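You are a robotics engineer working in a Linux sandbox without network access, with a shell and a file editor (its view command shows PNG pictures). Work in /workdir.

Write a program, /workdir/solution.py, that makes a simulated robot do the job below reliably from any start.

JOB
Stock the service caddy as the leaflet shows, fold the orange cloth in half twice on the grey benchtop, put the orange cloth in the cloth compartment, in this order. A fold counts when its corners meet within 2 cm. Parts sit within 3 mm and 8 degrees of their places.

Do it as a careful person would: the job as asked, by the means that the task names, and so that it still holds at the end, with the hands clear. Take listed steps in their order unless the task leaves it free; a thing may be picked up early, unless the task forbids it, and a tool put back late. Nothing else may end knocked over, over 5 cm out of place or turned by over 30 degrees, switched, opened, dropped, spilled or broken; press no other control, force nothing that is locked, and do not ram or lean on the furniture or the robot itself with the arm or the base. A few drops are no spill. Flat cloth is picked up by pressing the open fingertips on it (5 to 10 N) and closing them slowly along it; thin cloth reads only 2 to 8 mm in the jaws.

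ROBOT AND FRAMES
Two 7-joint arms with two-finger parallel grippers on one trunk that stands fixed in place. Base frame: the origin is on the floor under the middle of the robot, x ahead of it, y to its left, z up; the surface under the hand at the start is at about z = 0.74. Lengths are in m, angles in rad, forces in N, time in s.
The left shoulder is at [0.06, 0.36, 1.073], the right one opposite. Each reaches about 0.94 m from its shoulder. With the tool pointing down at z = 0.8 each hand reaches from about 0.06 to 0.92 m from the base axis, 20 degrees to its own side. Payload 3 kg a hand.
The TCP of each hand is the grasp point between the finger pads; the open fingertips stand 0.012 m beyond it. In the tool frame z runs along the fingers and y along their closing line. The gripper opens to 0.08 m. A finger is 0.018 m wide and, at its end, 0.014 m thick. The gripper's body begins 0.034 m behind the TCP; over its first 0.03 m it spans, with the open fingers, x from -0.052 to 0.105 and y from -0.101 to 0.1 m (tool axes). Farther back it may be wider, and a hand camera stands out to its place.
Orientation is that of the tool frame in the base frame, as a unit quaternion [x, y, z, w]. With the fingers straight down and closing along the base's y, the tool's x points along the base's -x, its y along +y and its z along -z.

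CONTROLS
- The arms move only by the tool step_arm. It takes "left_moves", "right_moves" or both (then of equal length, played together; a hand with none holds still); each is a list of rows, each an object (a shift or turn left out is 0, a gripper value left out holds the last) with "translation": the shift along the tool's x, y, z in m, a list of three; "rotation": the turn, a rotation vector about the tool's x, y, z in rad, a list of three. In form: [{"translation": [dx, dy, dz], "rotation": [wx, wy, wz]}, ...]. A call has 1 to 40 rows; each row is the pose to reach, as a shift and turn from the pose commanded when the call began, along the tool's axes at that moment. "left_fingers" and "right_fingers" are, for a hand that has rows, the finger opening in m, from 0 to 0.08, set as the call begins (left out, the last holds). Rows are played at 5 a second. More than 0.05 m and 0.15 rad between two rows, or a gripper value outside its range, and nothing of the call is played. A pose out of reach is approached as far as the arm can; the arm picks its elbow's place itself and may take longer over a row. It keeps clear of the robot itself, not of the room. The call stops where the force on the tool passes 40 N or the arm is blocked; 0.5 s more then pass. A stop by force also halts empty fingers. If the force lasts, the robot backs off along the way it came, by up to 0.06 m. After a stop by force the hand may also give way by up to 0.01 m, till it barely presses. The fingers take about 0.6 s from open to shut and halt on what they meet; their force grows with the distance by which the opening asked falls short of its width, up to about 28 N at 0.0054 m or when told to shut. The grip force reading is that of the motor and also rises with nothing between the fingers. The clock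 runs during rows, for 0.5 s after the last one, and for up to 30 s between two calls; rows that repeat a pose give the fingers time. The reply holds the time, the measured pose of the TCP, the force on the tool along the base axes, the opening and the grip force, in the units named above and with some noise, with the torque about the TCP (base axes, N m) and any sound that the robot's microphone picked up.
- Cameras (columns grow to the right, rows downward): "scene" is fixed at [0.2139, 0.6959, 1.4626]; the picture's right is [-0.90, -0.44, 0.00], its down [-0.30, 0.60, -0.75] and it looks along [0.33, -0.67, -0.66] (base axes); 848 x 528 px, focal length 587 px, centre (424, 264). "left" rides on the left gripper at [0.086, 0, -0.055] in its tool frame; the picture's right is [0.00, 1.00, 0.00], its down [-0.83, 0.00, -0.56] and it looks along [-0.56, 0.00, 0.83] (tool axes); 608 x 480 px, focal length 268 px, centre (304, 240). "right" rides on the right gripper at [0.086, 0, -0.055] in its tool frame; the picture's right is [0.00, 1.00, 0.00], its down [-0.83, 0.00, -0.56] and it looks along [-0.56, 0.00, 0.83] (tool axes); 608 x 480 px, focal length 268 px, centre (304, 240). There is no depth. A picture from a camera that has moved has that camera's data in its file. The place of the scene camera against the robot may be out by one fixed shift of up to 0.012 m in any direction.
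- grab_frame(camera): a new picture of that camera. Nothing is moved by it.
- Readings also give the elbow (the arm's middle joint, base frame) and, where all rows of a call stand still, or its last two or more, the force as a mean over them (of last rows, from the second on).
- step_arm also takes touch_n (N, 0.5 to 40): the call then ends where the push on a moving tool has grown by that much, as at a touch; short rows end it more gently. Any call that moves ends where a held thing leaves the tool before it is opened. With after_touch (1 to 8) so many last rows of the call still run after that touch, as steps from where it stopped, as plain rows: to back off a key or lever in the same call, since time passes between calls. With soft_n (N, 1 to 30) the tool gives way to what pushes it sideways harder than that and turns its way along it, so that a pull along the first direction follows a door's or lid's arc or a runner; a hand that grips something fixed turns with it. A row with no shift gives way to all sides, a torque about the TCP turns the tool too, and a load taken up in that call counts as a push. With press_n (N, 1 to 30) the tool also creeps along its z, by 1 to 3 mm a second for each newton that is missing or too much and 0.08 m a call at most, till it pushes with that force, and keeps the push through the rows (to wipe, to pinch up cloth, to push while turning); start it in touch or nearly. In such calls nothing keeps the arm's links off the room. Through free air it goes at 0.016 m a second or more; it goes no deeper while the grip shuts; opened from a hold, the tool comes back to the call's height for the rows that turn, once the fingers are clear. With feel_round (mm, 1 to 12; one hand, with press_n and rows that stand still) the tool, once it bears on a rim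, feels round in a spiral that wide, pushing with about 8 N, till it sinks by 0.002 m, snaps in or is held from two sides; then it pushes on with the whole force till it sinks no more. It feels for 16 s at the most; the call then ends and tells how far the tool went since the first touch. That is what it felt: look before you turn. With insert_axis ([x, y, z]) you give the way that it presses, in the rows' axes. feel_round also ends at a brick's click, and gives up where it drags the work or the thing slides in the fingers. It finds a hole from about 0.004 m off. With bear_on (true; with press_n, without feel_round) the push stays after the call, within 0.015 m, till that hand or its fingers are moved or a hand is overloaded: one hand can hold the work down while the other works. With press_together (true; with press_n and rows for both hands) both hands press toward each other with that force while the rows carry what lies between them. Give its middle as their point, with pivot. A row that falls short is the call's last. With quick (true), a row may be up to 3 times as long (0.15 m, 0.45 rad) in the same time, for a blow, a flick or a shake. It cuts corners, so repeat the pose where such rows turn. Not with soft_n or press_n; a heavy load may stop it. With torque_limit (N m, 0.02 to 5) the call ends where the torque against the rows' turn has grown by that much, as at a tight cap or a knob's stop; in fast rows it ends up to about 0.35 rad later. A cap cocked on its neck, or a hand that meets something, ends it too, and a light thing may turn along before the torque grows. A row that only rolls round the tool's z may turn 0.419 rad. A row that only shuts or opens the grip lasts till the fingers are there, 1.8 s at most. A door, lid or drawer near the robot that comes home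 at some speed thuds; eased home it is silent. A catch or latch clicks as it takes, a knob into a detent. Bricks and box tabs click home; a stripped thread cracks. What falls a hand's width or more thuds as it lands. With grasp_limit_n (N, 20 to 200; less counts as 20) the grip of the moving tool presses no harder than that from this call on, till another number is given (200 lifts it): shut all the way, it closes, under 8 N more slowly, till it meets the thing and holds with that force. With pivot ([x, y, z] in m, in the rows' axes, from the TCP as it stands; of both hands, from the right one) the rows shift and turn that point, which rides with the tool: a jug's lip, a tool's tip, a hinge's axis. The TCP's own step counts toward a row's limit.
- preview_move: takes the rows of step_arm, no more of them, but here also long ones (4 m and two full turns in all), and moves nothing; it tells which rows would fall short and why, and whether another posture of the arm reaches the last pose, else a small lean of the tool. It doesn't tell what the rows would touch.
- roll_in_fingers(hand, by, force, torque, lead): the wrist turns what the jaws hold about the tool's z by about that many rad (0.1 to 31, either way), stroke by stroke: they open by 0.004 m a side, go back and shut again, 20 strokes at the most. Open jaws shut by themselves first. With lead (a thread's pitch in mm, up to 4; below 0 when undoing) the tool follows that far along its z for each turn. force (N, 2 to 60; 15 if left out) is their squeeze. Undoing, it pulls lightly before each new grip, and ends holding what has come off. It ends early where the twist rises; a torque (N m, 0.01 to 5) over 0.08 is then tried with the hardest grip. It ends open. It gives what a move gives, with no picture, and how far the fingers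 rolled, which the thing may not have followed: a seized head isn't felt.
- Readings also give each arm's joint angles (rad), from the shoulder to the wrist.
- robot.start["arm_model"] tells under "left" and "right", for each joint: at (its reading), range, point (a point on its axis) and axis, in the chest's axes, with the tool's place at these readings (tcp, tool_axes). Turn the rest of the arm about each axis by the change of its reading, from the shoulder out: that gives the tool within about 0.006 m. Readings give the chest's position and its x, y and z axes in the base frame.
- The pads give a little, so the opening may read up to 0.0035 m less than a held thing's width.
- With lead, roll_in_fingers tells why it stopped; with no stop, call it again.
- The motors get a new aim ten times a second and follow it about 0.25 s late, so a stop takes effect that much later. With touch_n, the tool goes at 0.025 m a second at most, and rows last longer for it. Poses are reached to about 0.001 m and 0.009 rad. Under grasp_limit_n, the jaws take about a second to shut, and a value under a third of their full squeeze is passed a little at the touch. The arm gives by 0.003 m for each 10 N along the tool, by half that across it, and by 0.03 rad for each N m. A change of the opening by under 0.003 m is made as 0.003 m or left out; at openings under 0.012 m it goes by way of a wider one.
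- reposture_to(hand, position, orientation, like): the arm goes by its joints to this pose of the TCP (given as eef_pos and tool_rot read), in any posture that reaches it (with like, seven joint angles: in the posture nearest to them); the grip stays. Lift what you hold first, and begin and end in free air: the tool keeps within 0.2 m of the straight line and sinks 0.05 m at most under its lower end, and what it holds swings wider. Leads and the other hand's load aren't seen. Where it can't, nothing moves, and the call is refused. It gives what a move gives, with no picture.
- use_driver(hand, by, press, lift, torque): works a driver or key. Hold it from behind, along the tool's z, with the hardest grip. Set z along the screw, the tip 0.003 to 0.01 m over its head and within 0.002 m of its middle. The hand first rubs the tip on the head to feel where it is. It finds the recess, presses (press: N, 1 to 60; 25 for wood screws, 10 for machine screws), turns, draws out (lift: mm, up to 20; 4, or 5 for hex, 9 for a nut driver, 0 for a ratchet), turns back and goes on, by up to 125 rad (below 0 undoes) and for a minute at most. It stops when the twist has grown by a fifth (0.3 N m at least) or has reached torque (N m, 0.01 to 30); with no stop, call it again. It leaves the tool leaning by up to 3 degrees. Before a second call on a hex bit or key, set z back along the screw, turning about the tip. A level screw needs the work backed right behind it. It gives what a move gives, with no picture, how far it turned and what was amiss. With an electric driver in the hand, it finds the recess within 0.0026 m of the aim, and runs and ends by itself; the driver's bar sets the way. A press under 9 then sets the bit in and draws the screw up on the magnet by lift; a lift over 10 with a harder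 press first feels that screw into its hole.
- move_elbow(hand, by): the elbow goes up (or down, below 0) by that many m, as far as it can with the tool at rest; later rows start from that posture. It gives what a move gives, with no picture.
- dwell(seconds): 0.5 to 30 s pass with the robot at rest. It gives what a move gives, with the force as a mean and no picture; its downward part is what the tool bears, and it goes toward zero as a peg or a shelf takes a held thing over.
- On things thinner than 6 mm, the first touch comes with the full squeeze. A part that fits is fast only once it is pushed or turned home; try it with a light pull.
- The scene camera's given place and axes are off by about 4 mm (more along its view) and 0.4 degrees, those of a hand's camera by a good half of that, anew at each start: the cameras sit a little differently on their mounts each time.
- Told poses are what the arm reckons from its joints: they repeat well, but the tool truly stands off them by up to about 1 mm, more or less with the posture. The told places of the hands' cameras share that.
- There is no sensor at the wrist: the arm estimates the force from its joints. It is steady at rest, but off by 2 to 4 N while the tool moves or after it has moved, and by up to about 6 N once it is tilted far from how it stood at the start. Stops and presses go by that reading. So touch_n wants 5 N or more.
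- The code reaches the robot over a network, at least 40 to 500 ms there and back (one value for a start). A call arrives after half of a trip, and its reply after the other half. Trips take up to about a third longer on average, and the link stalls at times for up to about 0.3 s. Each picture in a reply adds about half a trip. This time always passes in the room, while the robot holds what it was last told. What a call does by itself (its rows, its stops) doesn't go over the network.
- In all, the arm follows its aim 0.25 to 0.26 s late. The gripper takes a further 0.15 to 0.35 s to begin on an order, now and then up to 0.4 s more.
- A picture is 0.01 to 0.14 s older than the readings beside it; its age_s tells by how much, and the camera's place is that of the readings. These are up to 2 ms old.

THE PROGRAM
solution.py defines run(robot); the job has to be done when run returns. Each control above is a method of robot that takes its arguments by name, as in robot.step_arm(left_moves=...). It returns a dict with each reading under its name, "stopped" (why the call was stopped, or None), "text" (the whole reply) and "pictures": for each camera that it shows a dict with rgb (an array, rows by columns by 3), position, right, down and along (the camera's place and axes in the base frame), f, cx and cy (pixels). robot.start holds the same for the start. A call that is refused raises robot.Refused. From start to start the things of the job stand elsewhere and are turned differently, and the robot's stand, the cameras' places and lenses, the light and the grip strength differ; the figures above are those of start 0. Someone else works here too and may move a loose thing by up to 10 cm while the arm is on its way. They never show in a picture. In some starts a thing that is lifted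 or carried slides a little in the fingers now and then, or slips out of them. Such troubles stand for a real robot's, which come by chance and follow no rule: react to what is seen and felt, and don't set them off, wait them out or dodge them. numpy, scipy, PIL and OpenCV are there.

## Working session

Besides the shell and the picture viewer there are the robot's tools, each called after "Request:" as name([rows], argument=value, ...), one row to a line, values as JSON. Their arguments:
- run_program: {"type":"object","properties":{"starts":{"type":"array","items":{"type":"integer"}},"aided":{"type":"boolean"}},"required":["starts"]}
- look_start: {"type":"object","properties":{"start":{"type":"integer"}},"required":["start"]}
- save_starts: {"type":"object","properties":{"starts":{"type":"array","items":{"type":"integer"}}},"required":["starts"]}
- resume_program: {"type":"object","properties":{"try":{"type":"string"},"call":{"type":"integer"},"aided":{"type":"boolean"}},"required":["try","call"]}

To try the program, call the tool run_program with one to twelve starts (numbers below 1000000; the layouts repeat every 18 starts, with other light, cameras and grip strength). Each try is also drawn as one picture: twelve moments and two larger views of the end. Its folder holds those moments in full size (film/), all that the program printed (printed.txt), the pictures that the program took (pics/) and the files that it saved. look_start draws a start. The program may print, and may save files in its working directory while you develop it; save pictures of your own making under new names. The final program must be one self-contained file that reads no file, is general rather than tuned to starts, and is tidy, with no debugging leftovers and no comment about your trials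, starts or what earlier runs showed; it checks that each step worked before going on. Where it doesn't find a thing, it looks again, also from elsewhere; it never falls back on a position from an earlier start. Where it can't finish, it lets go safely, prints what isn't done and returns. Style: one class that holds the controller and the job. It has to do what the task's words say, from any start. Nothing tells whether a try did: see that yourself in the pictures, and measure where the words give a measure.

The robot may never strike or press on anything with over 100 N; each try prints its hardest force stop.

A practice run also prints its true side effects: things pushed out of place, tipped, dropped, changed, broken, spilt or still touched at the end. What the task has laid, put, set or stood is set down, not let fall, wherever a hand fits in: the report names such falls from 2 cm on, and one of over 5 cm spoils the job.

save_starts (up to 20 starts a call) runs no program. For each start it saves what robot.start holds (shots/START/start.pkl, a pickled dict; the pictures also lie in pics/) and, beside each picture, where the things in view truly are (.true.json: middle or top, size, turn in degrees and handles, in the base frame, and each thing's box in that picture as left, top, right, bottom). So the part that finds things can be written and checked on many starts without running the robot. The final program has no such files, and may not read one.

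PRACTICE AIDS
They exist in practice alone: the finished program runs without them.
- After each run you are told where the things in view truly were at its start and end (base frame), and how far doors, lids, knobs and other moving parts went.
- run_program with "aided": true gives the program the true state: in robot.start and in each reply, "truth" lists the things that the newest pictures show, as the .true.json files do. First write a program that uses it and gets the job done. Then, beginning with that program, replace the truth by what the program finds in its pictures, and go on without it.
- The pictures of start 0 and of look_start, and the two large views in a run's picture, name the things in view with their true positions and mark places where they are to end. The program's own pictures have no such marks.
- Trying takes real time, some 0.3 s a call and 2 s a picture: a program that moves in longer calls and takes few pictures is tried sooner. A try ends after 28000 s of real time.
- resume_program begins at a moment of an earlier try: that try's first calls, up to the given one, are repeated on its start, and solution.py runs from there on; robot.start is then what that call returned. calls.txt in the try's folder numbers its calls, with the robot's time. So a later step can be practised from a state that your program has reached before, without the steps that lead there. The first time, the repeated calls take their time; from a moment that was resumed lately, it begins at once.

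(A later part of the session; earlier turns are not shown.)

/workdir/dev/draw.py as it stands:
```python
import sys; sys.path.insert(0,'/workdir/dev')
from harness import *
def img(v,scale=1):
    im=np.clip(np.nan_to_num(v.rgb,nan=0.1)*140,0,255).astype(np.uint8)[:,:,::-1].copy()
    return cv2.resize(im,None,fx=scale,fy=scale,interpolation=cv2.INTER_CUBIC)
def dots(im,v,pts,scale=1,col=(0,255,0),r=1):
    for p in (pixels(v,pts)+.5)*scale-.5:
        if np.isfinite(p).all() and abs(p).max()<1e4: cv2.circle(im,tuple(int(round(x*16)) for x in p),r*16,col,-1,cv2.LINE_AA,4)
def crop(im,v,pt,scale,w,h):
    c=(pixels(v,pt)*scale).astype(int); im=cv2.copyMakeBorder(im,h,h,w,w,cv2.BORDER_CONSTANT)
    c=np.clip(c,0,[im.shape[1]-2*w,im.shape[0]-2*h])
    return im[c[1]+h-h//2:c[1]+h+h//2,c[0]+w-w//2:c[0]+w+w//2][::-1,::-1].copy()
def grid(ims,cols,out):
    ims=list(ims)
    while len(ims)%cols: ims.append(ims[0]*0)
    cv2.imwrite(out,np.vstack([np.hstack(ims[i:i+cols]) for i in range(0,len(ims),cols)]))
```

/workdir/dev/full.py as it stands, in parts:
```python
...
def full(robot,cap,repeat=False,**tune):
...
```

Request:
run_program(starts=[0,1,2,3,4,6,7,8,10,12,13,17], aided=true)

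```text
start 0: the program ran to its end; ended at 901 s after 409 calls; force stops 0; side effects: none; picture: runs/030_start0/film.png
truly, at the start (base frame, m): white cleaner bottle middle [0.739, 0.281, 0.776], turned -87.0 degrees; black battery pack middle [0.481, 0.226, 0.769], turned -85.0 degrees; green screw tube middle [0.579, 0.274, 0.769], turned -154.0 degrees; brown oil bottle middle [0.428, 0.224, 0.77], turned -32.0 degrees; yellow grease pot middle [0.646, 0.203, 0.76], turned 83.0 degrees; purple fuse box middle [0.45, 0.021, 0.76], turned -17.0 degrees; blue servo tester middle [0.528, 0.068, 0.767], turned 132.0 degrees; red horn box middle [0.642, 0.092, 0.761], turned 133.0 degrees; orange cloth middle [0.563, -0.093, 0.757], its own corners [[0.652, -0.069, 0.741], [0.584, -0.129, 0.74], [0.512, -0.116, 0.777], [0.596, -0.027, 0.746]], 22% lying open; grey benchtop top [0.642, -0.075, 0.74], turned -90.0 degrees; cloth compartment top [0.496, -0.353, 0.744], turned -90.0 degrees; service caddy middle [0.555, -0.353, 0.752], turned -90.0 degrees; service caddy leaflet middle [0.8, -0.012, 0.873], turned -92.0 degrees
truly, at the end (base frame, m): orange cloth middle [0.571, 0.119, 0.751], its own corners [[0.523, 0.048, 0.767], [0.573, -0.04, 0.741], [0.618, 0.051, 0.753], [0.516, 0.295, 0.762]], 37% lying open; grey benchtop top [0.642, -0.075, 0.74], turned -90.0 degrees; cloth compartment top [0.496, -0.354, 0.744], turned -90.0 degrees; service caddy leaflet middle [0.8, -0.012, 0.873], turned -92.0 degrees; service caddy middle [0.555, -0.354, 0.752], turned -90.0 degrees
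EXC TimeoutError('cap')

start 1: the program ran to its end; ended at 904 s after 441 calls; force stops 0; side effects: none; picture: runs/030_start1/film.png
truly, at the start (base frame, m): white cleaner bottle middle [0.459, 0.33, 0.776], turned 22.0 degrees; black battery pack middle [0.608, 0.089, 0.769], turned -7.0 degrees; green screw tube middle [0.844, 0.235, 0.769], turned 165.0 degrees; brown oil bottle middle [0.642, 0.3, 0.77], turned 80.0 degrees; yellow grease pot middle [0.79, 0.235, 0.76], turned -88.0 degrees; purple fuse box middle [0.491, 0.055, 0.76], turned -73.0 degrees; blue servo tester middle [0.677, 0.07, 0.767], turned -146.0 degrees; red horn box middle [0.649, 0.13, 0.761], turned -15.0 degrees; orange cloth middle [0.601, -0.024, 0.759], its own corners [[0.705, -0.006, 0.743], [0.648, -0.066, 0.741], [0.545, -0.014, 0.741], [0.658, 0.035, 0.756]], 24% lying open; grey benchtop top [0.693, -0.075, 0.74], turned -90.0 degrees; cloth compartment top [0.546, -0.353, 0.744], turned -90.0 degrees; service caddy middle [0.605, -0.353, 0.752], turned -90.0 degrees; service caddy leaflet middle [0.879, -0.039, 0.873], turned -91.0 degrees
truly, at the end (base frame, m): white cleaner bottle middle [0.732, -0.283, 0.78], turned 70.0 degrees; black battery pack middle [0.733, -0.33, 0.773], turned 90.0 degrees; green screw tube middle [0.733, -0.377, 0.773], turned -114.0 degrees; brown oil bottle middle [0.733, -0.423, 0.774], turned 178.0 degrees; yellow grease pot middle [0.67, -0.283, 0.764], turned -80.0 degrees; purple fuse box middle [0.671, -0.33, 0.764], turned -90.0 degrees; blue servo tester middle [0.671, -0.377, 0.771], turned -91.0 degrees; red horn box middle [0.672, -0.424, 0.765], turned 90.0 degrees; orange cloth middle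 [0.622, 0.016, 0.75], its own corners [[0.659, 0.013, 0.751], [0.659, 0.1, 0.75], [0.697, 0.086, 0.749], [0.672, 0.035, 0.768]], 26% lying open; grey benchtop top [0.693, -0.075, 0.74], turned -90.0 degrees; cloth compartment top [0.546, -0.353, 0.744], turned -90.0 degrees; service caddy middle [0.605, -0.353, 0.752], turned -90.0 degrees; teal t-shirt middle [0.605, -0.721, 0.779], its own corners (two of the hem, then the upper outer ends) [[0.601, -0.801, 0.746], [0.583, -0.726, 0.745], [0.704, -0.704, 0.745], [0.532, -0.782, 0.747]], the middle of its top edge [0.658, -0.629, 0.746], 17% lying open; service caddy leaflet middle [0.879, -0.039, 0.873], turned -91.0 degrees; white basket middle [0.615, -0.73, 0.78], turned 0.0 degrees
EXC TimeoutError('cap')

start 2: the program ran to its end; ended at 907 s after 368 calls; force stops 4, the hardest at 40 N; side effects: wiper is still touched; picture: runs/030_start2/film.png
truly, at the start (base frame, m): white cleaner bottle middle [0.696, 0.245, 0.776], turned 138.0 degrees; black battery pack middle [0.511, 0.242, 0.769], turned 169.0 degrees; green screw tube middle [0.355, 0.042, 0.769], turned -119.0 degrees; brown oil bottle middle [0.385, 0.148, 0.77], turned 63.0 degrees; yellow grease pot middle [0.623, 0.245, 0.76], turned 83.0 degrees; purple fuse box middle [0.318, 0.204, 0.76], turned 102.0 degrees; blue servo tester middle [0.418, 0.062, 0.767], turned 125.0 degrees; red horn box middle [0.446, 0.188, 0.761], turned 44.0 degrees; orange cloth middle [0.41, -0.131, 0.758], its own corners [[0.507, -0.075, 0.741], [0.454, -0.155, 0.741], [0.361, -0.137, 0.765], [0.436, -0.07, 0.761]], 23% lying open; grey benchtop top [0.543, -0.125, 0.74], turned -90.0 degrees; cloth compartment top [0.396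, -0.403, 0.744], turned -90.0 degrees; service caddy middle [0.455, -0.403, 0.752], turned -90.0 degrees; service caddy leaflet middle [0.652, -0.067, 0.873], turned -91.0 degrees
truly, at the end (base frame, m): white cleaner bottle middle [0.583, -0.333, 0.78], turned -130.0 degrees; black battery pack middle [0.583, -0.38, 0.773], turned -89.0 degrees; green screw tube middle [0.583, -0.427, 0.773], turned 130.0 degrees; brown oil bottle middle [0.582, -0.474, 0.774], turned 119.0 degrees; yellow grease pot middle [0.52, -0.333, 0.764], turned 14.0 degrees; purple fuse box middle [0.52, -0.38, 0.764], turned 90.0 degrees; blue servo tester middle [0.52, -0.426, 0.771], turned -90.0 degrees; red horn box middle [0.52, -0.473, 0.765], turned 90.0 degrees; orange cloth middle [0.411, 0.073, 0.748], its own corners [[0.417, -0.123, 0.743], [0.326, 0.038, 0.752], [0.4, 0.207, 0.746], [0.442, 0.028, 0.755]], 43% lying open; grey benchtop top [0.543, -0.125, 0.74], turned -90.0 degrees; cloth compartment top [0.395, -0.403, 0.744], turned -90.0 degrees; service caddy middle [0.455, -0.403, 0.752], turned -90.0 degrees; teal t-shirt middle [0.455, -0.771, 0.779], its own corners (two of the hem, then the upper outer ends) [[0.451, -0.852, 0.746], [0.433, -0.776, 0.745], [0.554, -0.754, 0.745], [0.382, -0.832, 0.747]], the middle of its top edge [0.508, -0.679, 0.746], 17% lying open; white basket middle [0.465, -0.78, 0.78], turned 0.0 degrees; service caddy leaflet middle [0.652, -0.067, 0.873], turned -91.0 degrees
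truly, parts that move: door lever turns from 0 (shut) to 40 (open) degrees: -0 at the start, -0 to -0 on the way, -0 at the end
EXC TimeoutError('cap')

start 3: the program ran to its end; ended at 901 s after 388 calls; force stops 3, the hardest at 40 N; side effects: none; picture: runs/030_start3/film.png
truly, at the start (base frame, m): white cleaner bottle middle [0.561, 0.076, 0.776], turned -81.0 degrees; black battery pack middle [0.639, 0.124, 0.769], turned -73.0 degrees; green screw tube middle [0.499, 0.112, 0.769], turned -136.0 degrees; brown oil bottle middle [0.42, 0.155, 0.77], turned 130.0 degrees; yellow grease pot middle [0.674, 0.217, 0.76], turned 134.0 degrees; purple fuse box middle [0.406, 0.246, 0.76], turned 25.0 degrees; red horn box middle [0.558, 0.161, 0.761], turned -144.0 degrees; orange cloth middle [0.413, -0.062, 0.762], its own corners [[0.515, -0.057, 0.741], [0.438, -0.114, 0.741], [0.381, -0.102, 0.741], [0.415, 0.014, 0.746]], 24% lying open; grey benchtop top [0.593, -0.125, 0.74], turned -90.0 degrees; cloth compartment top [0.446, -0.403, 0.744], turned -90.0 degrees; service caddy middle [0.505, -0.403, 0.752], turned -90.0 degrees; service caddy leaflet middle [0.777, -0.063, 0.873], turned -92.0 degrees
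truly, at the end (base frame, m): white cleaner bottle middle [0.634, -0.333, 0.78], turned -15.0 degrees; black battery pack middle [0.634, -0.38, 0.773], turned -91.0 degrees; green screw tube middle [0.634, -0.427, 0.773], turned -75.0 degrees; brown oil bottle middle [0.634, -0.474, 0.774], turned -172.0 degrees; yellow grease pot middle [0.571, -0.333, 0.764], turned 134.0 degrees; purple fuse box middle [0.572, -0.38, 0.764], turned 90.0 degrees; blue servo tester middle [0.571, -0.427, 0.771], turned 90.0 degrees; red horn box middle [0.572, -0.474, 0.765], turned -90.0 degrees; orange cloth middle [0.369, 0.013, 0.749], its own corners [[0.461, 0.058, 0.758], [0.316, -0.147, 0.75], [0.425, -0.063, 0.765], [0.374, 0.115, 0.756]], 37% lying open; grey benchtop top [0.593, -0.125, 0.74], turned -90.0 degrees; cloth compartment top [0.446, -0.403, 0.744], turned -90.0 degrees; service caddy leaflet middle [0.777, -0.063, 0.873], turned -92.0 degrees; service caddy middle [0.506, -0.403, 0.752], turned -90.0 degrees
EXC TimeoutError('cap')

start 4: the program ran to its end; ended at 902 s after 378 calls; force stops 1, the hardest at 40 N; side effects: none; picture: runs/030_start4/film.png
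truly, at the start (base frame, m): white cleaner bottle middle [0.388, 0.097, 0.776], turned 80.0 degrees; black battery pack middle [0.663, 0.199, 0.769], turned 95.0 degrees; green screw tube middle [0.312, 0.223, 0.769], turned 31.0 degrees; brown oil bottle middle [0.49, 0.187, 0.77], turned -139.0 degrees; yellow grease pot middle [0.513, 0.105, 0.76], turned -59.0 degrees; purple fuse box middle [0.456, 0.128, 0.76], turned 144.0 degrees; blue servo tester middle [0.264, 0.255, 0.767], turned -75.0 degrees; red horn box middle [0.6, 0.226, 0.761], turned -58.0 degrees; orange cloth middle [0.364, -0.044, 0.758], its own corners [[0.476, -0.007, 0.741], [0.392, -0.078, 0.741], [0.278, -0.062, 0.741], [0.428, -0.013, 0.767]], 25% lying open; grey benchtop top [0.543, -0.125, 0.74], turned -90.0 degrees; cloth compartment top [0.396, -0.403, 0.744], turned -90.0 degrees; service caddy middle [0.455, -0.403, 0.752], turned -90.0 degrees; service caddy leaflet middle [0.729, -0.082, 0.873], turned -91.0 degrees
truly, at the end (base frame, m): white cleaner bottle middle [0.584, -0.334, 0.78], turned 137.0 degrees; black battery pack middle [0.584, -0.381, 0.773], turned -90.0 degrees; green screw tube middle [0.584, -0.428, 0.773], turned 97.0 degrees; brown oil bottle middle [0.584, -0.475, 0.774], turned -80.0 degrees; yellow grease pot middle [0.522, -0.333, 0.764], turned -42.0 degrees; purple fuse box middle [0.521, -0.38, 0.764], turned -90.0 degrees; blue servo tester middle [0.522, -0.427, 0.771], turned -89.0 degrees; red horn box middle [0.521, -0.475, 0.765], turned -90.0 degrees; orange cloth middle [0.474, 0.145, 0.754], its own corners [[0.413, 0.147, 0.741], [0.493, 0.195, 0.74], [0.406, 0.008, 0.766], [0.558, 0.069, 0.741]], 30% lying open; grey benchtop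 top [0.543, -0.125, 0.74], turned -90.0 degrees; cloth compartment top [0.396, -0.403, 0.744], turned -90.0 degrees; service caddy leaflet middle [0.729, -0.082, 0.873], turned -91.0 degrees; service caddy middle [0.456, -0.403, 0.752], turned -90.0 degrees
truly, parts that move: door lever turns from 0 (shut) to 40 (open) degrees: -0 at the start, -0 to -0 on the way, -0 at the end
EXC TimeoutError('cap')

start 6: the program ran to its end; ended at 901 s after 377 calls; force stops 1, the hardest at 40 N; side effects: wiper is still touched; picture: runs/030_start6/film.png
truly, at the start (base frame, m): white cleaner bottle middle [0.643, -0.035, 0.776], turned 77.0 degrees; black battery pack middle [0.466, 0.134, 0.769], turned 58.0 degrees; green screw tube middle [0.551, 0.044, 0.769], turned -47.0 degrees; brown oil bottle middle [0.506, 0.009, 0.77], turned -7.0 degrees; yellow grease pot middle [0.687, 0.175, 0.76], turned 49.0 degrees; purple fuse box middle [0.628, 0.077, 0.76], turned -109.0 degrees; blue servo tester middle [0.448, -0.029, 0.767], turned -96.0 degrees; red horn box middle [0.581, 0.217, 0.761], turned 116.0 degrees; orange cloth middle [0.523, -0.14, 0.76], its own corners [[0.621, -0.098, 0.746], [0.566, -0.176, 0.741], [0.461, -0.163, 0.748], [0.514, -0.081, 0.743]], 22% lying open; grey benchtop top [0.643, -0.125, 0.74], turned -90.0 degrees; cloth compartment top [0.496, -0.403, 0.744], turned -90.0 degrees; service caddy middle [0.555, -0.403, 0.752], turned -90.0 degrees; service caddy leaflet middle [0.828, -0.075, 0.873], turned -89.0 degrees; teal t-shirt middle [0.555, -0.771, 0.779], its own corners (two of the hem, then the upper outer ends) [[0.551, -0.851, 0.746], [0.533, -0.776, 0.745], [0.654, -0.754, 0.745], [0.482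, -0.832, 0.747]], the middle of its top edge [0.608, -0.679, 0.746], 17% lying open; white basket middle [0.565, -0.78, 0.78], turned 0.0 degrees
truly, at the end (base frame, m): white cleaner bottle middle [0.685, -0.333, 0.78], turned 150.0 degrees; black battery pack middle [0.684, -0.381, 0.773], turned 89.0 degrees; green screw tube middle [0.685, -0.428, 0.773], turned 19.0 degrees; brown oil bottle middle [0.685, -0.474, 0.774], turned 59.0 degrees; purple fuse box middle [0.622, -0.381, 0.764], turned -90.0 degrees; blue servo tester middle [0.622, -0.427, 0.771], turned -90.0 degrees; red horn box middle [0.623, -0.475, 0.765], turned 90.0 degrees; orange cloth middle [0.55, 0.08, 0.748], its own corners [[0.576, 0.02, 0.748], [0.53, -0.085, 0.743], [0.507, -0.003, 0.747], [0.524, 0.202, 0.748]], 44% lying open; grey benchtop top [0.643, -0.125, 0.74], turned -90.0 degrees; service caddy leaflet middle [0.828, -0.075, 0.873], turned -89.0 degrees
EXC TimeoutError('cap')

start 7: the program ran to its end; ended at 901 s after 408 calls; force stops 1, the hardest at 40 N; side effects: wiper is still touched; picture: runs/030_start7/film.png
truly, at the start (base frame, m): white cleaner bottle middle [0.544, 0.141, 0.776], turned 91.0 degrees; black battery pack middle [0.34, 0.174, 0.769], turned 34.0 degrees; green screw tube middle [0.463, 0.168, 0.769], turned 12.0 degrees; brown oil bottle middle [0.491, 0.241, 0.77], turned 160.0 degrees; yellow grease pot middle [0.566, 0.256, 0.76], turned 63.0 degrees; purple fuse box middle [0.63, 0.268, 0.76], turned 173.0 degrees; blue servo tester middle [0.597, 0.03, 0.767], turned 50.0 degrees; red horn box middle [0.483, 0.051, 0.761], turned 25.0 degrees; orange cloth middle [0.487, -0.084, 0.757], its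 own corners [[0.58, -0.037, 0.741], [0.505, -0.125, 0.741], [0.444, -0.105, 0.77], [0.529, 0.005, 0.741]], 23% lying open; grey benchtop top [0.592, -0.075, 0.74], turned -90.0 degrees; cloth compartment top [0.446, -0.353, 0.744], turned -90.0 degrees; service caddy middle [0.505, -0.353, 0.752], turned -90.0 degrees; service caddy leaflet middle [0.742, -0.017, 0.873], turned -89.0 degrees
truly, at the end (base frame, m): white cleaner bottle middle [0.634, -0.283, 0.78], turned 153.0 degrees; black battery pack middle [0.634, -0.33, 0.773], turned 90.0 degrees; green screw tube middle [0.634, -0.377, 0.773], turned 71.0 degrees; brown oil bottle middle [0.634, -0.424, 0.774], turned -142.0 degrees; yellow grease pot middle [0.572, -0.282, 0.764], turned 63.0 degrees; purple fuse box middle [0.572, -0.329, 0.764], turned -90.0 degrees; blue servo tester middle [0.572, -0.376, 0.771], turned 91.0 degrees; red horn box middle [0.572, -0.423, 0.765], turned 90.0 degrees; orange cloth middle [0.449, 0.194, 0.748], its own corners [[0.437, 0.208, 0.74], [0.425, 0.246, 0.748], [0.397, 0.195, 0.742], [0.497, 0.056, 0.753]], 29% lying open; grey benchtop top [0.592, -0.075, 0.74], turned -90.0 degrees; cloth compartment top [0.447, -0.353, 0.744], turned -90.0 degrees; service caddy leaflet middle [0.742, -0.017, 0.873], turned -89.0 degrees; service caddy middle [0.506, -0.353, 0.752], turned -90.0 degrees
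EXC TimeoutError('cap')

start 8: the program ran to its end; ended at 905 s after 382 calls; force stops 2, the hardest at 40 N; side effects: wiper is still touched; picture: runs/030_start8/film.png
truly, at the start (base frame, m): white cleaner bottle middle [0.349, 0.187, 0.776], turned -163.0 degrees; black battery pack middle [0.477, 0.224, 0.769], turned 84.0 degrees; green screw tube middle [0.716, 0.253, 0.769], turned -35.0 degrees; brown oil bottle middle [0.488, 0.121, 0.77], turned 13.0 degrees; yellow grease pot middle [0.616, 0.216, 0.76], turned 4.0 degrees; purple fuse box middle [0.385, -0.053, 0.76], turned 64.0 degrees; blue servo tester middle [0.406, 0.164, 0.767], turned 138.0 degrees; red horn box middle [0.404, 0.086, 0.761], turned 24.0 degrees; orange cloth middle [0.437, -0.129, 0.756], its own corners [[0.524, -0.053, 0.742], [0.505, -0.136, 0.741], [0.381, -0.175, 0.741], [0.327, -0.089, 0.741]], 29% lying open; grey benchtop top [0.593, -0.125, 0.74], turned -90.0 degrees; cloth compartment top [0.446, -0.403, 0.744], turned -90.0 degrees; service caddy middle [0.505, -0.403, 0.752], turned -90.0 degrees; service caddy leaflet middle [0.722, -0.073, 0.873], turned -91.0 degrees
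truly, at the end (base frame, m): white cleaner bottle middle [0.634, -0.332, 0.78], turned -95.0 degrees; black battery pack middle [0.634, -0.38, 0.773], turned 90.0 degrees; green screw tube middle [0.633, -0.427, 0.773], turned 44.0 degrees; brown oil bottle middle [0.634, -0.474, 0.774], turned 74.0 degrees; yellow grease pot middle [0.572, -0.333, 0.764], turned -6.0 degrees; purple fuse box middle [0.572, -0.379, 0.764], turned 90.0 degrees; blue servo tester middle [0.572, -0.427, 0.771], turned -90.0 degrees; red horn box middle [0.572, -0.473, 0.765], turned 90.0 degrees; orange cloth middle [0.482, 0.102, 0.751], its own corners [[0.427, -0.029, 0.79], [0.438, 0.068, 0.772], [0.448, 0.22, 0.754], [0.485, 0.017, 0.76]], 27% lying open; grey benchtop top [0.593, -0.125, 0.74], turned -90.0 degrees; cloth compartment top [0.446, -0.403, 0.744], turned -90.0 degrees; service caddy leaflet middle [0.722, -0.073, 0.873], turned -91.0 degrees
EXC TimeoutError('cap')

start 10: the program ran to its end; ended at 903 s after 386 calls; force stops 2, the hardest at 40 N; side effects: wiper is still touched; picture: runs/030_start10/film.png
truly, at the start (base frame, m): white cleaner bottle middle [0.418, 0.068, 0.776], turned -57.0 degrees; black battery pack middle [0.577, 0.17, 0.769], turned -145.0 degrees; green screw tube middle [0.313, 0.154, 0.769], turned -126.0 degrees; brown oil bottle middle [0.678, 0.138, 0.77], turned 38.0 degrees; yellow grease pot middle [0.59, 0.093, 0.76], turned -32.0 degrees; purple fuse box middle [0.56, -0.02, 0.76], turned -122.0 degrees; blue servo tester middle [0.338, -0.058, 0.767], turned 153.0 degrees; red horn box middle [0.49, 0.117, 0.761], turned 26.0 degrees; orange cloth middle [0.378, -0.168, 0.762], its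 own corners [[0.452, -0.082, 0.741], [0.427, -0.194, 0.741], [0.329, -0.185, 0.743], [0.379, -0.097, 0.751]], 21% lying open; grey benchtop top [0.543, -0.175, 0.74], turned -90.0 degrees; cloth compartment top [0.396, -0.453, 0.744], turned -90.0 degrees; service caddy middle [0.455, -0.453, 0.752], turned -90.0 degrees; service caddy leaflet middle [0.736, -0.137, 0.873], turned -89.0 degrees
truly, at the end (base frame, m): white cleaner bottle middle [0.582, -0.382, 0.78], turned 3.0 degrees; black battery pack middle [0.583, -0.428, 0.773], turned -91.0 degrees; green screw tube middle [0.582, -0.476, 0.773], turned -74.0 degrees; brown oil bottle middle [0.583, -0.522, 0.774], turned 97.0 degrees; yellow grease pot middle [0.521, -0.382, 0.764], turned 4.0 degrees; purple fuse box middle [0.521, -0.429, 0.764], turned -91.0 degrees; blue servo tester middle [0.521, -0.476, 0.771], turned -90.0 degrees; red horn box middle [0.521, -0.523, 0.765], turned 90.0 degrees; orange cloth middle [0.469, 0.023, 0.749], its own corners [[0.43, 0.161, 0.759], [0.587, -0.02, 0.748], [0.425, -0.126, 0.741], [0.421, -0.032, 0.782]], 38% lying open; grey benchtop top [0.543, -0.175, 0.74], turned -90.0 degrees; cloth compartment top [0.395, -0.453, 0.744], turned -90.0 degrees; service caddy leaflet middle [0.736, -0.137, 0.873], turned -89.0 degrees
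truly, parts that move: door lever turns from 0 (shut) to 40 (open) degrees: -0 at the start, -0 to -0 on the way, -0 at the end
EXC TimeoutError('cap')

start 12: the program ran to its end; ended at 614 s after 198 calls; force stops 0; side effects: none; picture: runs/030_start12/film.png
truly, at the start (base frame, m): white cleaner bottle middle [0.38, 0.059, 0.776], turned 60.0 degrees; black battery pack middle [0.579, 0.038, 0.769], turned 19.0 degrees; green screw tube middle [0.327, 0.048, 0.769], turned 25.0 degrees; brown oil bottle middle [0.337, -0.136, 0.77], turned -127.0 degrees; yellow grease pot middle [0.705, 0.097, 0.76], turned -39.0 degrees; purple fuse box middle [0.455, 0.07, 0.76], turned 64.0 degrees; blue servo tester middle [0.364, -0.023, 0.767], turned -97.0 degrees; red horn box middle [0.589, 0.171, 0.761], turned -106.0 degrees; orange cloth middle [0.467, -0.157, 0.76], its own corners [[0.568, -0.165, 0.742], [0.515, -0.214, 0.741], [0.387, -0.186, 0.741], [0.484, -0.073, 0.741]], 24% lying open; grey benchtop top [0.543, -0.225, 0.74], turned -90.0 degrees; cloth compartment top [0.396, -0.503, 0.744], turned -90.0 degrees; service caddy middle [0.455, -0.503, 0.752], turned -90.0 degrees; service caddy leaflet middle [0.736, -0.19, 0.873], turned -91.0 degrees
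truly, at the end (base frame, m): white cleaner bottle middle [0.616, -0.351, 0.754], turned -5.0 degrees; black battery pack middle [0.579, 0.038, 0.769], turned 19.0 degrees; brown oil bottle middle [0.337, -0.136, 0.77], turned -127.0 degrees; yellow grease pot middle [0.705, 0.097, 0.76], turned -39.0 degrees; blue servo tester middle [0.364, -0.023, 0.767], turned -97.0 degrees; red horn box middle [0.589, 0.171, 0.761], turned -106.0 degrees; orange cloth middle [0.518, -0.052, 0.763], its own corners [[0.478, -0.058, 0.741], [0.462, -0.09, 0.741], [0.588, 0.015, 0.741], [0.483, -0.082, 0.741]], 18% lying open; grey benchtop top [0.543, -0.225, 0.74], turned -90.0 degrees; cloth compartment top [0.396, -0.503, 0.744], turned -90.0 degrees; service caddy middle [0.455, -0.503, 0.752], turned -90.0 degrees; service caddy leaflet middle [0.736, -0.19, 0.873], turned -91.0 degrees
truly, parts that move: door lever turns from 0 (shut) to 40 (open) degrees: -0 at the start, -0 to -0 on the way, -0 at the end
EXC RuntimeError('the white cleaner bottle could not be stocked')

start 13: the program ran to its end; ended at 902 s after 394 calls; force stops 2, the hardest at 43 N; side effects: none; picture: runs/030_start13/film.png
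truly, at the start (base frame, m): white cleaner bottle middle [0.524, 0.124, 0.776], turned 32.0 degrees; black battery pack middle [0.442, 0.254, 0.769], turned -33.0 degrees; green screw tube middle [0.736, 0.278, 0.769], turned -114.0 degrees; brown oil bottle middle [0.641, 0.257, 0.77], turned -160.0 degrees; yellow grease pot middle [0.655, 0.166, 0.76], turned -95.0 degrees; purple fuse box middle [0.478, 0.174, 0.76], turned -76.0 degrees; blue servo tester middle [0.686, 0.095, 0.767], turned -151.0 degrees; red horn box middle [0.459, 0.068, 0.761], turned 132.0 degrees; orange cloth middle [0.525, -0.131, 0.755], its own corners [[0.613, -0.072, 0.742], [0.577, -0.158, 0.741], [0.498, -0.189, 0.741], [0.435, -0.054, 0.741]], 32% lying open; grey benchtop top [0.693, -0.075, 0.74], turned -90.0 degrees; cloth compartment top [0.546, -0.353, 0.744], turned -90.0 degrees; service caddy middle [0.605, -0.353, 0.752], turned -90.0 degrees; service caddy leaflet middle [0.883, 0.003, 0.873], turned -89.0 degrees
truly, at the end (base frame, m): white cleaner bottle middle [0.733, -0.285, 0.78], turned 95.0 degrees; black battery pack middle [0.733, -0.332, 0.773], turned 90.0 degrees; green screw tube middle [0.733, -0.379, 0.773], turned -99.0 degrees; brown oil bottle middle [0.733, -0.426, 0.774], turned -106.0 degrees; yellow grease pot middle [0.671, -0.284, 0.764], turned -83.0 degrees; purple fuse box middle [0.671, -0.332, 0.764], turned -90.0 degrees; blue servo tester middle [0.671, -0.379, 0.771], turned -90.0 degrees; red horn box middle [0.671, -0.426, 0.765], turned -90.0 degrees; orange cloth middle [0.54, 0.041, 0.751], its own corners [[0.404, -0.071, 0.756], [0.495, 0.1, 0.753], [0.613, 0.102, 0.741], [0.65, -0.052, 0.746]], 48% lying open; grey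 benchtop top [0.693, -0.075, 0.74], turned -90.0 degrees; cloth compartment top [0.546, -0.354, 0.744], turned -90.0 degrees; service caddy leaflet middle [0.883, 0.003, 0.873], turned -89.0 degrees; service caddy middle [0.605, -0.355, 0.752], turned -90.0 degrees
EXC TimeoutError('cap')

start 17: the program ran to its end; ended at 901 s after 377 calls; force stops 0; side effects: wiper is still touched; picture: runs/030_start17/film.png
truly, at the start (base frame, m): white cleaner bottle middle [0.703, 0.238, 0.776], turned -40.0 degrees; black battery pack middle [0.556, 0.091, 0.769], turned 62.0 degrees; green screw tube middle [0.508, 0.196, 0.769], turned 67.0 degrees; brown oil bottle middle [0.56, 0.314, 0.77], turned 122.0 degrees; yellow grease pot middle [0.766, 0.261, 0.76], turned -78.0 degrees; purple fuse box middle [0.531, 0.146, 0.76], turned -118.0 degrees; blue servo tester middle [0.714, 0.047, 0.767], turned -60.0 degrees; red horn box middle [0.694, 0.126, 0.761], turned 161.0 degrees; orange cloth middle [0.509, -0.018, 0.755], its own corners [[0.628, -0.036, 0.741], [0.552, -0.079, 0.741], [0.472, -0.027, 0.741], [0.493, 0.09, 0.749]], 31% lying open; grey benchtop top [0.693, -0.075, 0.74], turned -90.0 degrees; cloth compartment top [0.546, -0.353, 0.744], turned -90.0 degrees; service caddy middle [0.605, -0.353, 0.752], turned -90.0 degrees; service caddy leaflet middle [0.881, -0.025, 0.873], turned -90.0 degrees
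truly, at the end (base frame, m): white cleaner bottle middle [0.734, -0.282, 0.78], turned 12.0 degrees; black battery pack middle [0.734, -0.33, 0.773], turned 90.0 degrees; green screw tube middle [0.733, -0.376, 0.773], turned 81.0 degrees; brown oil bottle middle [0.733, -0.423, 0.774], turned 171.0 degrees; yellow grease pot middle [0.671, -0.282, 0.764], turned -72.0 degrees; purple fuse box middle [0.672, -0.33, 0.764], turned -90.0 degrees; blue servo tester middle [0.671, -0.376, 0.771], turned 90.0 degrees; red horn box middle [0.671, -0.423, 0.765], turned -90.0 degrees; orange cloth middle [0.533, 0.029, 0.743], its own corners [[0.666, 0.151, 0.759], [0.421, 0.129, 0.741], [0.43, -0.105, 0.741], [0.664, -0.112, 0.741]], 83% lying open; grey benchtop top [0.693, -0.075, 0.74], turned -90.0 degrees; cloth compartment top [0.546, -0.353, 0.744], turned -90.0 degrees; service caddy middle [0.605, -0.353, 0.752], turned -90.0 degrees
truly, parts that move: door lever turns from 0 (shut) to 40 (open) degrees: -0 at the start, -0 to -0 on the way, -0 at the end
EXC TimeoutError('cap')
```

```bash
cd /workdir; python dev/cs.py '030_*'
```

```text
0: t354 |192:.22 T w29 |204:.48 T w41 |216:.39 H w32 w31 |231:.26 T w30 |243:.35 H w30 w0 w36 |263:.21 T w55 |275:.36 T |287:.46 T |299:.37 H SHORT nopinch |305:.37 H STOP nopinch |311:.37 H SHORT nopinch |317:.37 H SHORT nopinch |323:.37 H STOP nopinch |329:.37 H SHORT nopinch |335:.37 H SHORT nopinch |341:.37 H STOP nopinch |347:.37 H STOP nopinch |353:.37 H STOP nopinch |359:.37 H SHORT nopinch |365:.37 H STOP nopinch |371:.37 H SHORT nopinch |377:.37 H SHORT nopinch |383:.37 H SHORT nopinch |389:.37 H SHORT nopinch |395:.37 H SHORT nopinch |401:.37 H STOP nopinch |407:.37 H SHORT
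1: t425 |235:.24 T w43 |247:.42 T w28 |259:.37 H SHORT SHORT w0 SHORT SHORT w0 nopinch |273:.38 H SHORT SHORT w0 SHORT SHORT w0 nopinch |287:.38 H STOP w0 w35 |307:.75 W notc |324:.89 W notc |341:.84 W SHORT nopinch |347:.84 W |362:.9 W w28 notc |379:.86 H |394:.78 W |409:.55 W |426:.51 #F1 [[33,-16,1],[-18,9,13]] True a-23 |439:.26 #F2 [[-38,14,1],[-38,-73,2],[-25,-51,19]] d87/87 False T
10: t260 |154:.21 T |166:.5 T |178:.33 T |190:.33 H STOP |205:.5 W w24! notc |223:.64 W |240:.48 #F1 [[-2,2,2],[1,6,1]] True w92 a-12 |253:.33 #F2 [[17,-146,1],[-8,1,4],[-16,11,13]] d160/161 False H w33 |269:.27 T w0 w77 |286:.35 T w68 |298:.38 H w29 |313:.36 H |328:.32 H w31 |343:.37 T w31 |355:.35 T w29 |367:.31 T w29 |379:.29 T w29
12: RuntimeError: the white cleaner bottle could not be stocked
13: t507 |239:.32 T w0 |256:.48 T w245! SHORT SHORT SHORT nohang |269:.25 T SHORT nohang |281:.17 T w32 |293:.49 H SHORT notrail |309:.3 T SHORT SHORT SHORT nohang |321:.22 T w34 |333:.36 H STOP |348:.48 W SHORT nopinch |354:.48 W SHORT nopinch |360:.48 W SHORT nopinch |366:.48 W SHORT nopinch |372:.48 W SHORT nopinch |378:.48 W SHORT nopinch |384:.48 W SHORT nopinch |390:.48 W SHORT nopinch
17: t371 |190:.31 T w0 |207:.46 H SHORT STOP w0! SHORT SHORT STOP w0! SHORT nopinch SHORT |223:.46 T |235:.39 T |247:.53 H |262:.57 H SHORT nopinch |268:.57 H w30 |283:.43 H |298:.6 W w30 notc |315:.87 H |330:.85 W w30 |345:.81 W w37 |360:.78 W SHORT nopinch |366:.78 W
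2: t405 |213:.22 T w40 |225:.48 T w25! |238:.39 T |250:.4 T w45 |262:.41 T |274:.4 T w25! |287:.43 T w27 |299:.41 T w27! |312:.36 T w30 |324:.38 T w30 |336:.33 T |348:.32 T w27! |361:.4 T w123
3: t380 |200:.16 T w30 |212:.29 H |227:.41 H |242:.7 W |257:.75 W |274:.49 #F1 [[-11,3,0],[-6,7,1]] True a-16 |287:.26 #F2 [[-10,2,1],[-25,6,20],[-13,-33,55]] d41/65 True w575! #STOWED False [[-2,-5,2],[-10,-22,20],[-4,-21,22]] d24/31 out -21 |305:.21 T w39 |317:.47 H |332:.41 T w32 |344:.36 H w39 w74 |359:.32 H |374:.35 W STOP w16!
4: t273 |164:.25 T w32 |176:.3 T |188:.41 T STOP SHORT nohang |200:.2 T w29 |212:.29 T w38 SHORT nohang |224:.17 T w40 |236:.19 T w48 SHORT nohang |248:.15 T w34 |260:.21 T w38 |272:.23 T SHORT nohang |284:.14 T w31 |296:.22 T w80 SHORT nohang |308:.17 T |320:.29 T w29 SHORT nohang |332:.21 T w46 |344:.26 T w28 SHORT nohang |356:.23 T |368:.29 T w42 SHORT
6: t301 |160:.22 T w35 |172:.42 H w41 |187:.7 W STOP nopinch |193:.7 W SHORT STOP w0 SHORT STOP w0! nopinch |208:.7 W notc |225:.86 W |242:.5 #F1 [[25,-7,9],[-5,2,1]] True a-17 |255:.27 #F2 [[4,-13,6],[25,-4,9],[10,0,18]] d25/27 True w598! #STOWED False [[-145,7,0],[-133,28,1],[-138,17,14]] d145/145 out 1 |273:.27 T |285:.6 H |300:.65 W w7 notc |322:.58 H w39 |337:.36 H w28 SLIP nohang |351:.25 T w41 |363:.44 T |375:.43 H
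7: t295 |189:.23 T w35 |201:.3 T w23! |214:.32 H w27 |229:.22 T w31 |241:.28 W w39 w27 |256:.32 T w70 |268:.35 H |283:.3 H w27 |298:.36 H w105 w31 |313:.45 T w31 SHORT SHORT SHORT nohang |325:.25 T w43 |337:.31 T w47 |349:.19 T w117 |361:.27 T w133 |373:.21 T w31 |385:.24 T w31 |397:.32 H STOP w0
8: t321 |184:.29 T w3 |201:.45 H |216:.64 H w78 |231:.71 H |246:.51 H |261:.45 H nohang |275:.2 T w90 |287:.38 T |299:.39 H w82 |314:.29 T STOP |326:.42 T |338:.4 T |350:.36 T w136! |363:.27 T w102 |375:.44 T w36
```

```bash
cd /workdir
python dev/cl.py 7 0.55 030_start2 030_start7 030_start8
```

```text
(no output)
```

View /tmp/a.png

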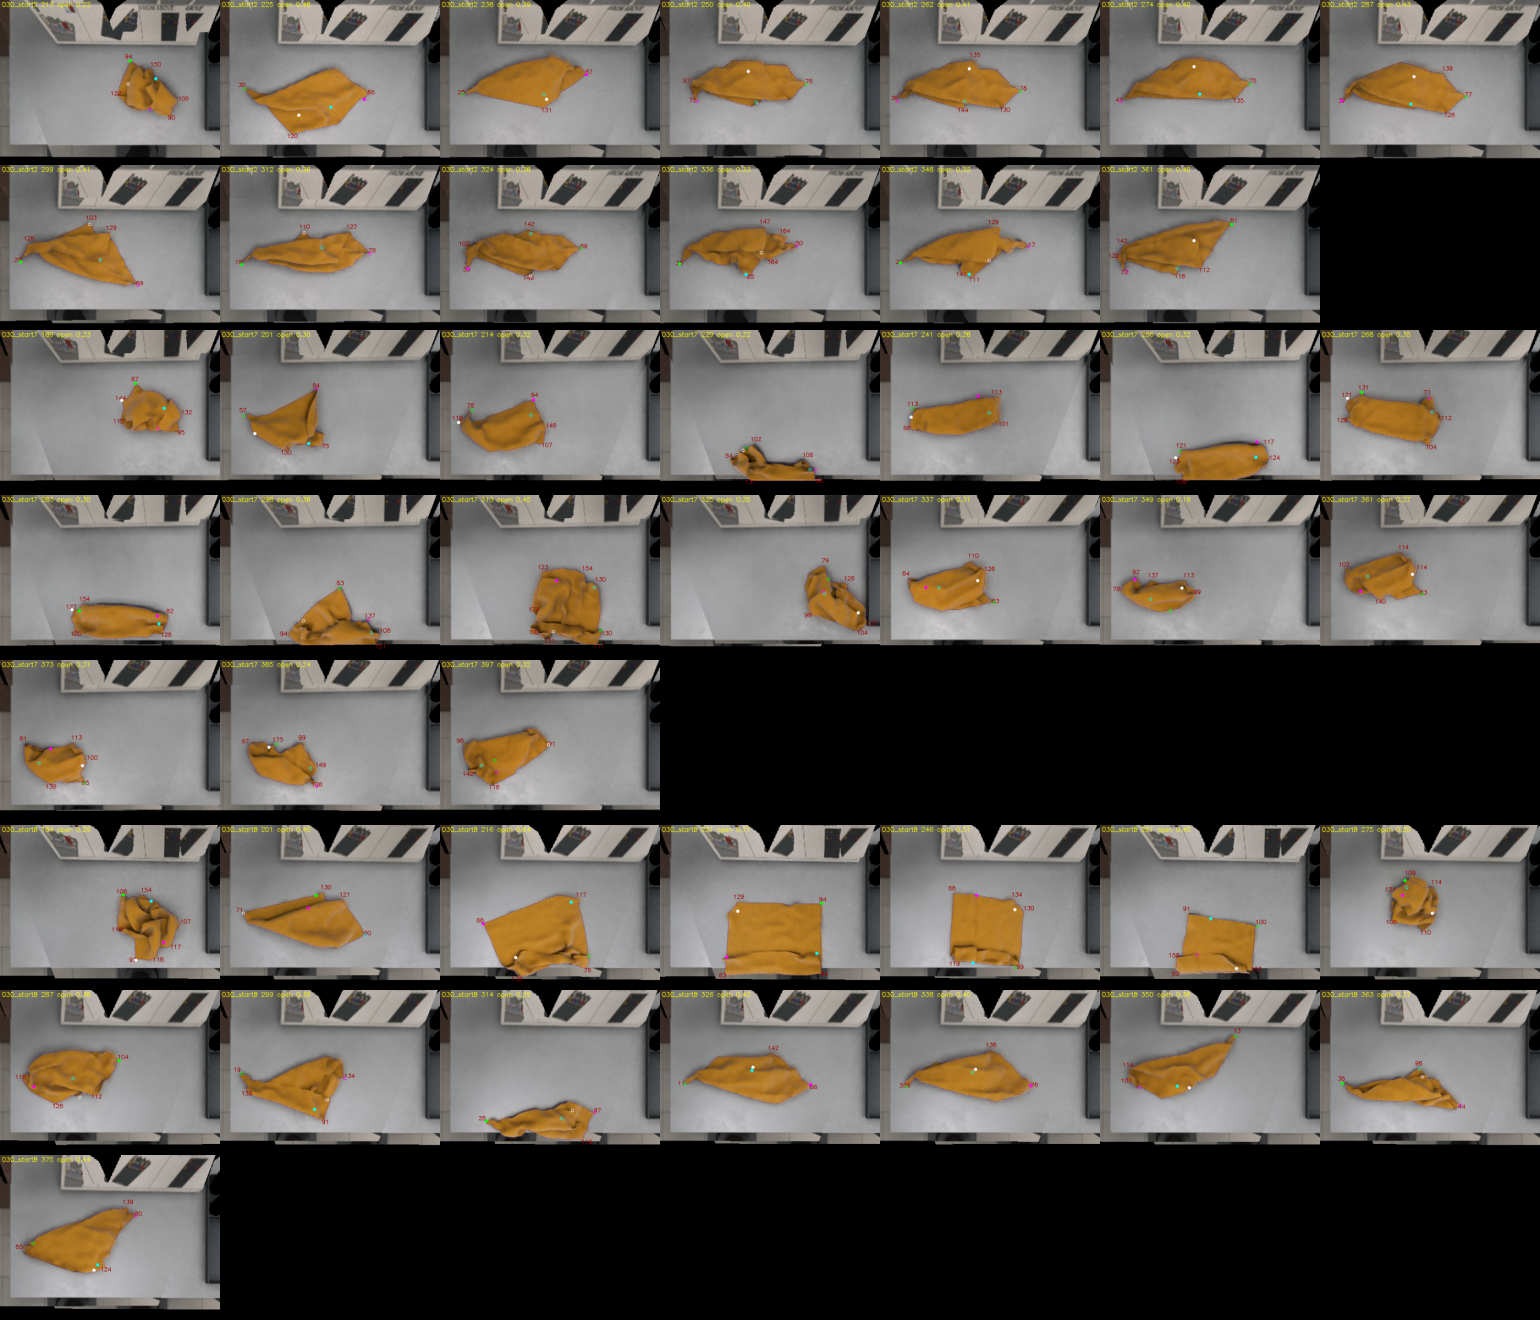

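```bash
cd /workdir; cat > dev/stops.py <<'EOF'
import sys,glob,re,collections
seen=collections.OrderedDict()
for run in sorted(glob.glob('/workdir/runs/'+sys.argv[1])):
    L=open(run+'/log.txt').read().split('\n'); on=len(sys.argv)>2
    for i,l in enumerate(L):
        on=on or 'STOCKED' in l
        if on and ('out of reach' in l or 'STOP' in l and 'changed by' not in l):
            pos=' '.join(re.findall(r'[lr]\[[^\]]*\]',l)); pos=re.sub(r'(\d\.\d\d)\d*',r'\1',pos).replace(' ','')
            msg=(re.findall(r"STOP [^\[]*",l) or [''])[0][:50]+' '.join(re.findall(r"(left|right) hand out[^(]*\(row \d+: ([^;]*); short by ([\d.]+) m",l) and ['%s %s %s'%(a[0],b[-32:],c) for a,b,c in re.findall(r"(left|right) hand out[^(]*\(row \d+: ([^;]*); short by ([\d.]+) m",l)] or re.findall(r"out of reach.{0,90}",l))
            nxt=next((x.split()[2] for x in L[i+1:] if len(x.split())>2 and x.split()[2] not in '.#'),'')
            key=(run[-7:].split('t')[-1],pos,msg[:30],nxt)
            seen.setdefault(key,[l.split()[0],msg+(' press' if 'press_n' in l else ' touch' if 'touch_n' in l else ''),0])[2]+=1
for (r,pos,_,nxt),(n,msg,c) in seen.items(): print(r,n,f'x{c}',pos,msg,nxt)
EOF
python dev/stops.py '030_*' | cut -c1-190
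```

```text
0 300 x1 l[0.58,0.25,0.83]r[0.66,0.00,0.83] STOP the arm was blocked (arm near the other arm) l the arm would meet the other arm 0.03 r the arm would meet the other arm 0.02 release
0 306 x4 l[0.57,0.27,0.84]r[0.66,0.00,0.84] STOP the arm was blocked (arm near the other arm)  release
0 312 x1 l[0.57,0.26,0.84]r[0.66,0.00,0.84] STOP the arm was blocked (arm near the other arm) l the arm would meet the other arm 0.03 r the arm would meet the other arm 0.01 release
0 318 x1 l[0.58,0.25,0.84]r[0.66,0.00,0.84] STOP the arm was blocked (arm near the other arm) l the arm would meet the other arm 0.03 r the arm would meet the other arm 0.03 release
0 324 x1 l[0.57,0.26,0.83]r[0.66,0.00,0.83] STOP the arm was blocked (arm near the other arm)  release
0 330 x1 l[0.57,0.27,0.83]r[0.66,0.00,0.83] STOP the arm was blocked (arm near the other arm) l the arm would meet the other arm 0.03 r the arm would meet the other arm 0.01 release
0 336 x1 l[0.57,0.26,0.83]r[0.65,0.00,0.83] STOP the arm was blocked (arm near the other arm) l the arm would meet the other arm 0.03 r the arm would meet the other arm 0.03 release
0 348 x1 l[0.58,0.25,0.84]r[0.65,0.00,0.83] STOP the arm was blocked (arm near the other arm)  release
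0 360 x3 l[0.58,0.24,0.82]r[0.66,0.01,0.82] STOP the arm was blocked (arm near the other arm) l the arm would meet the other arm 0.02 r the arm would meet the other arm 0.019 release
0 366 x1 l[0.57,0.27,0.85]r[0.66,-0.00,0.85] STOP the arm was blocked (arm near the other arm)  release
0 372 x1 l[0.57,0.26,0.83]r[0.66,0.01,0.83] STOP the arm was blocked (arm near the other arm) l the arm would meet the other arm 0.03 r the arm would meet the other arm 0.017 release
0 378 x1 l[0.58,0.24,0.83]r[0.66,0.01,0.82] STOP the arm was blocked (arm near the other arm) l the arm would meet the other arm 0.02 r the arm would meet the other arm 0.019 release
0 396 x1 l[0.58,0.25,0.83]r[0.66,0.01,0.82] STOP the arm was blocked (arm near the other arm) l the arm would meet the other arm 0.02 r the arm would meet the other arm 0.019 release
0 408 x1 l[0.58,0.25,0.83]r[0.65,0.01,0.83] STOP the arm was blocked (arm near the other arm) l the arm would meet the other arm 0.02 r the arm would meet the other arm 0.018 Traceback
1 261 x4 r[0.59,0.03,0.76] r the arm would meet the other arm 0.005 touch release
1 262 x6 r[0.59,0.03,0.76] r  arm would meet the robot's body 0.0 press release
1 277 x1 r[0.59,0.04,0.76] r  arm would meet the robot's body 0.0 press release
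1 282 x1 r[0.59,0.03,0.75] r  arm would meet the robot's body 0.0 press release
1 289 x1 r[0.59,0.03,0.77] STOP the arm was blocked (arm near the other arm)  touch pinch
1 342 x1 l[0.45,-0.00,0.92]r[0.66,-0.20,0.92] l the arm would meet the other arm 0.004 release
10 201 x1 l[0.28,0.07,0.76]r[0.27,-0.07,0.76] STOP passed its limit at 40 N (the readings are f  release
10 212 x1 l[0.29,0.14,0.75] STOP passed its limit at 40 N (the readings are f  press pinch
13 261 x1 l[0.61,0.28,0.75] STOP passed its limit at 40 N (the readings are f  press pinch
13 263 x1 l[0.59,-0.04,1.10] l t its end (1 is at the shoulder) 0.018 release
13 264 x2 l[0.59,-0.04,1.11] l t its end (1 is at the shoulder) 0.006 release
13 275 x1 l[0.59,-0.05,1.02] l t its end (1 is at the shoulder) 0.008 release
13 303 x1 l[0.44,0.09,0.79]r[0.43,-0.09,0.78] l t its end (1 is at the shoulder) 0.02 release
13 315 x2 l[0.56,-0.06,1.08] l t its end (1 is at the shoulder) 0.016 release
13 318 x1 l[0.56,-0.06,1.09] l t its end (1 is at the shoulder) 0.01 release
13 344 x1 l[0.42,0.05,0.75]r[0.42,-0.05,0.76] STOP passed its limit at 43 N (the readings are f  release
13 349 x2 l[0.63,-0.02,0.81]r[0.41,-0.05,0.78] l t its end (1 is at the shoulder) 0.037 release
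13 355 x3 l[0.63,-0.01,0.81]r[0.41,-0.05,0.78] l t its end (1 is at the shoulder) 0.036 release
13 361 x2 l[0.63,-0.01,0.81]r[0.42,-0.05,0.78] l t its end (1 is at the shoulder) 0.036 release
13 373 x1 l[0.63,-0.02,0.81]r[0.42,-0.05,0.78] l t its end (1 is at the shoulder) 0.037 release
17 209 x1 l[0.58,0.28,0.77] l the arm would meet the other arm 0.007 touch release
17 210 x1 l[0.58,0.28,0.77] STOP the arm was blocked; the commanded pose is n  press release
17 211 x2 l[0.58,0.28,0.76] STOP the arm was blocked; the commanded pose is n  press release
17 213 x2 l[0.58,0.28,0.76] l the arm would meet the other arm 0.009 release
17 217 x1 l[0.58,0.28,0.76] STOP the arm was blocked (arm near the other arm)  press release
17 220 x1 l[0.58,0.28,0.79]r[0.54,0.15,0.81] STOP the arm was blocked (arm near the other arm) l the arm would meet the other arm 0.023 r the arm would meet the other arm 0.009 release
17 221 x1 l[0.58,0.28,0.83]r[0.54,0.15,0.83] r the arm would meet the other arm 0.014 see_cloth
17 263 x1 l[0.46,0.05,0.93]r[0.60,-0.15,0.92] l the arm would meet the other arm 0.038 release
17 361 x1 l[0.43,-0.00,0.92]r[0.63,-0.20,0.91] l the arm would meet the other arm 0.032 release
2 230 x1 l[0.41,0.22,0.75] STOP passed its limit at 40 N (the readings are f  press pinch
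2 279 x1 l[0.40,0.23,0.75] STOP passed its limit at 40 N (the readings are f  press pinch
2 304 x1 l[0.42,0.24,0.75] STOP passed its limit at 40 N (the readings are f  press pinch
2 353 x1 r[0.45,-0.10,0.75] STOP passed its limit at 40 N (the readings are f  press pinch
3 293 x1 r[0.58,0.12,0.75] STOP passed its limit at 40 N (the readings are f  press pinch
3 380 x2 r[0.31,-0.10,0.75] STOP passed its limit at 40 N (the readings are f  press pinch
4 192 x1 l[0.45,0.24,0.75] STOP passed its limit at 40 N (the readings are f  press pinch
4 194 x1 l[0.44,-0.22,1.13] l the arm would meet the other arm 0.02 release
4 218 x1 l[0.45,-0.22,1.13] l the arm would meet the other arm 0.016 release
4 242 x1 l[0.44,-0.21,1.13] l the arm would meet the other arm 0.004 release
4 278 x2 l[0.44,-0.24,1.13] l the arm would meet the other arm 0.02 release
4 326 x1 l[0.44,-0.24,1.14] l the arm would meet the other arm 0.021 release
4 350 x1 l[0.44,-0.25,1.14] l the arm would meet the other arm 0.011 release
4 374 x1 l[0.44,-0.25,1.14] l the arm would meet the other arm 0.007 hang
6 188 x1 l[0.60,0.17,0.81]r[0.58,-0.08,0.80] STOP the arm was blocked (arm near the other arm)  release
6 195 x1 r[0.36,-0.05,0.77] r the arm would meet the other arm 0.005 touch release
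6 196 x2 r[0.36,-0.05,0.77] STOP the arm was blocked (forearm on the other ar  press release
6 197 x1 r[0.36,-0.06,0.77] r  arm would meet the robot's body 0.0 press release
6 200 x1 r[0.36,-0.05,0.77] STOP the arm was blocked; the commanded pose is n r the arm would meet the other arm 0.003 touch release
6 201 x1 r[0.36,-0.05,0.77] STOP the arm was blocked (arm near the other arm)  press release
6 261 x1 r[0.63,0.09,0.75] STOP passed its limit at 40 N (the readings are f  press pinch
6 345 x1 l[0.41,0.07,0.87]r[0.41,-0.07,0.86] STOP the held thing left the tool; the commanded   release
7 206 x1 l[0.47,0.27,0.75] STOP passed its limit at 40 N (the readings are f  press pinch
7 319 x1 l[0.43,-0.11,1.10] l t its end (1 is at the shoulder) 0.014 release
7 320 x1 l[0.44,-0.11,1.11] l t its end (1 is at the shoulder) 0.006 release
7 322 x1 l[0.44,-0.11,1.13] l t its end (1 is at the shoulder) 0.028 release
7 399 x1 r[0.48,0.06,0.78] STOP the arm was blocked (arm near the other arm)  touch Traceback
8 318 x1 l[0.33,0.16,0.75] STOP passed its limit at 40 N (the readings are f  press pinch
8 355 x1 r[0.58,-0.07,0.75] STOP passed its limit at 40 N (the readings are f  press pinch
```

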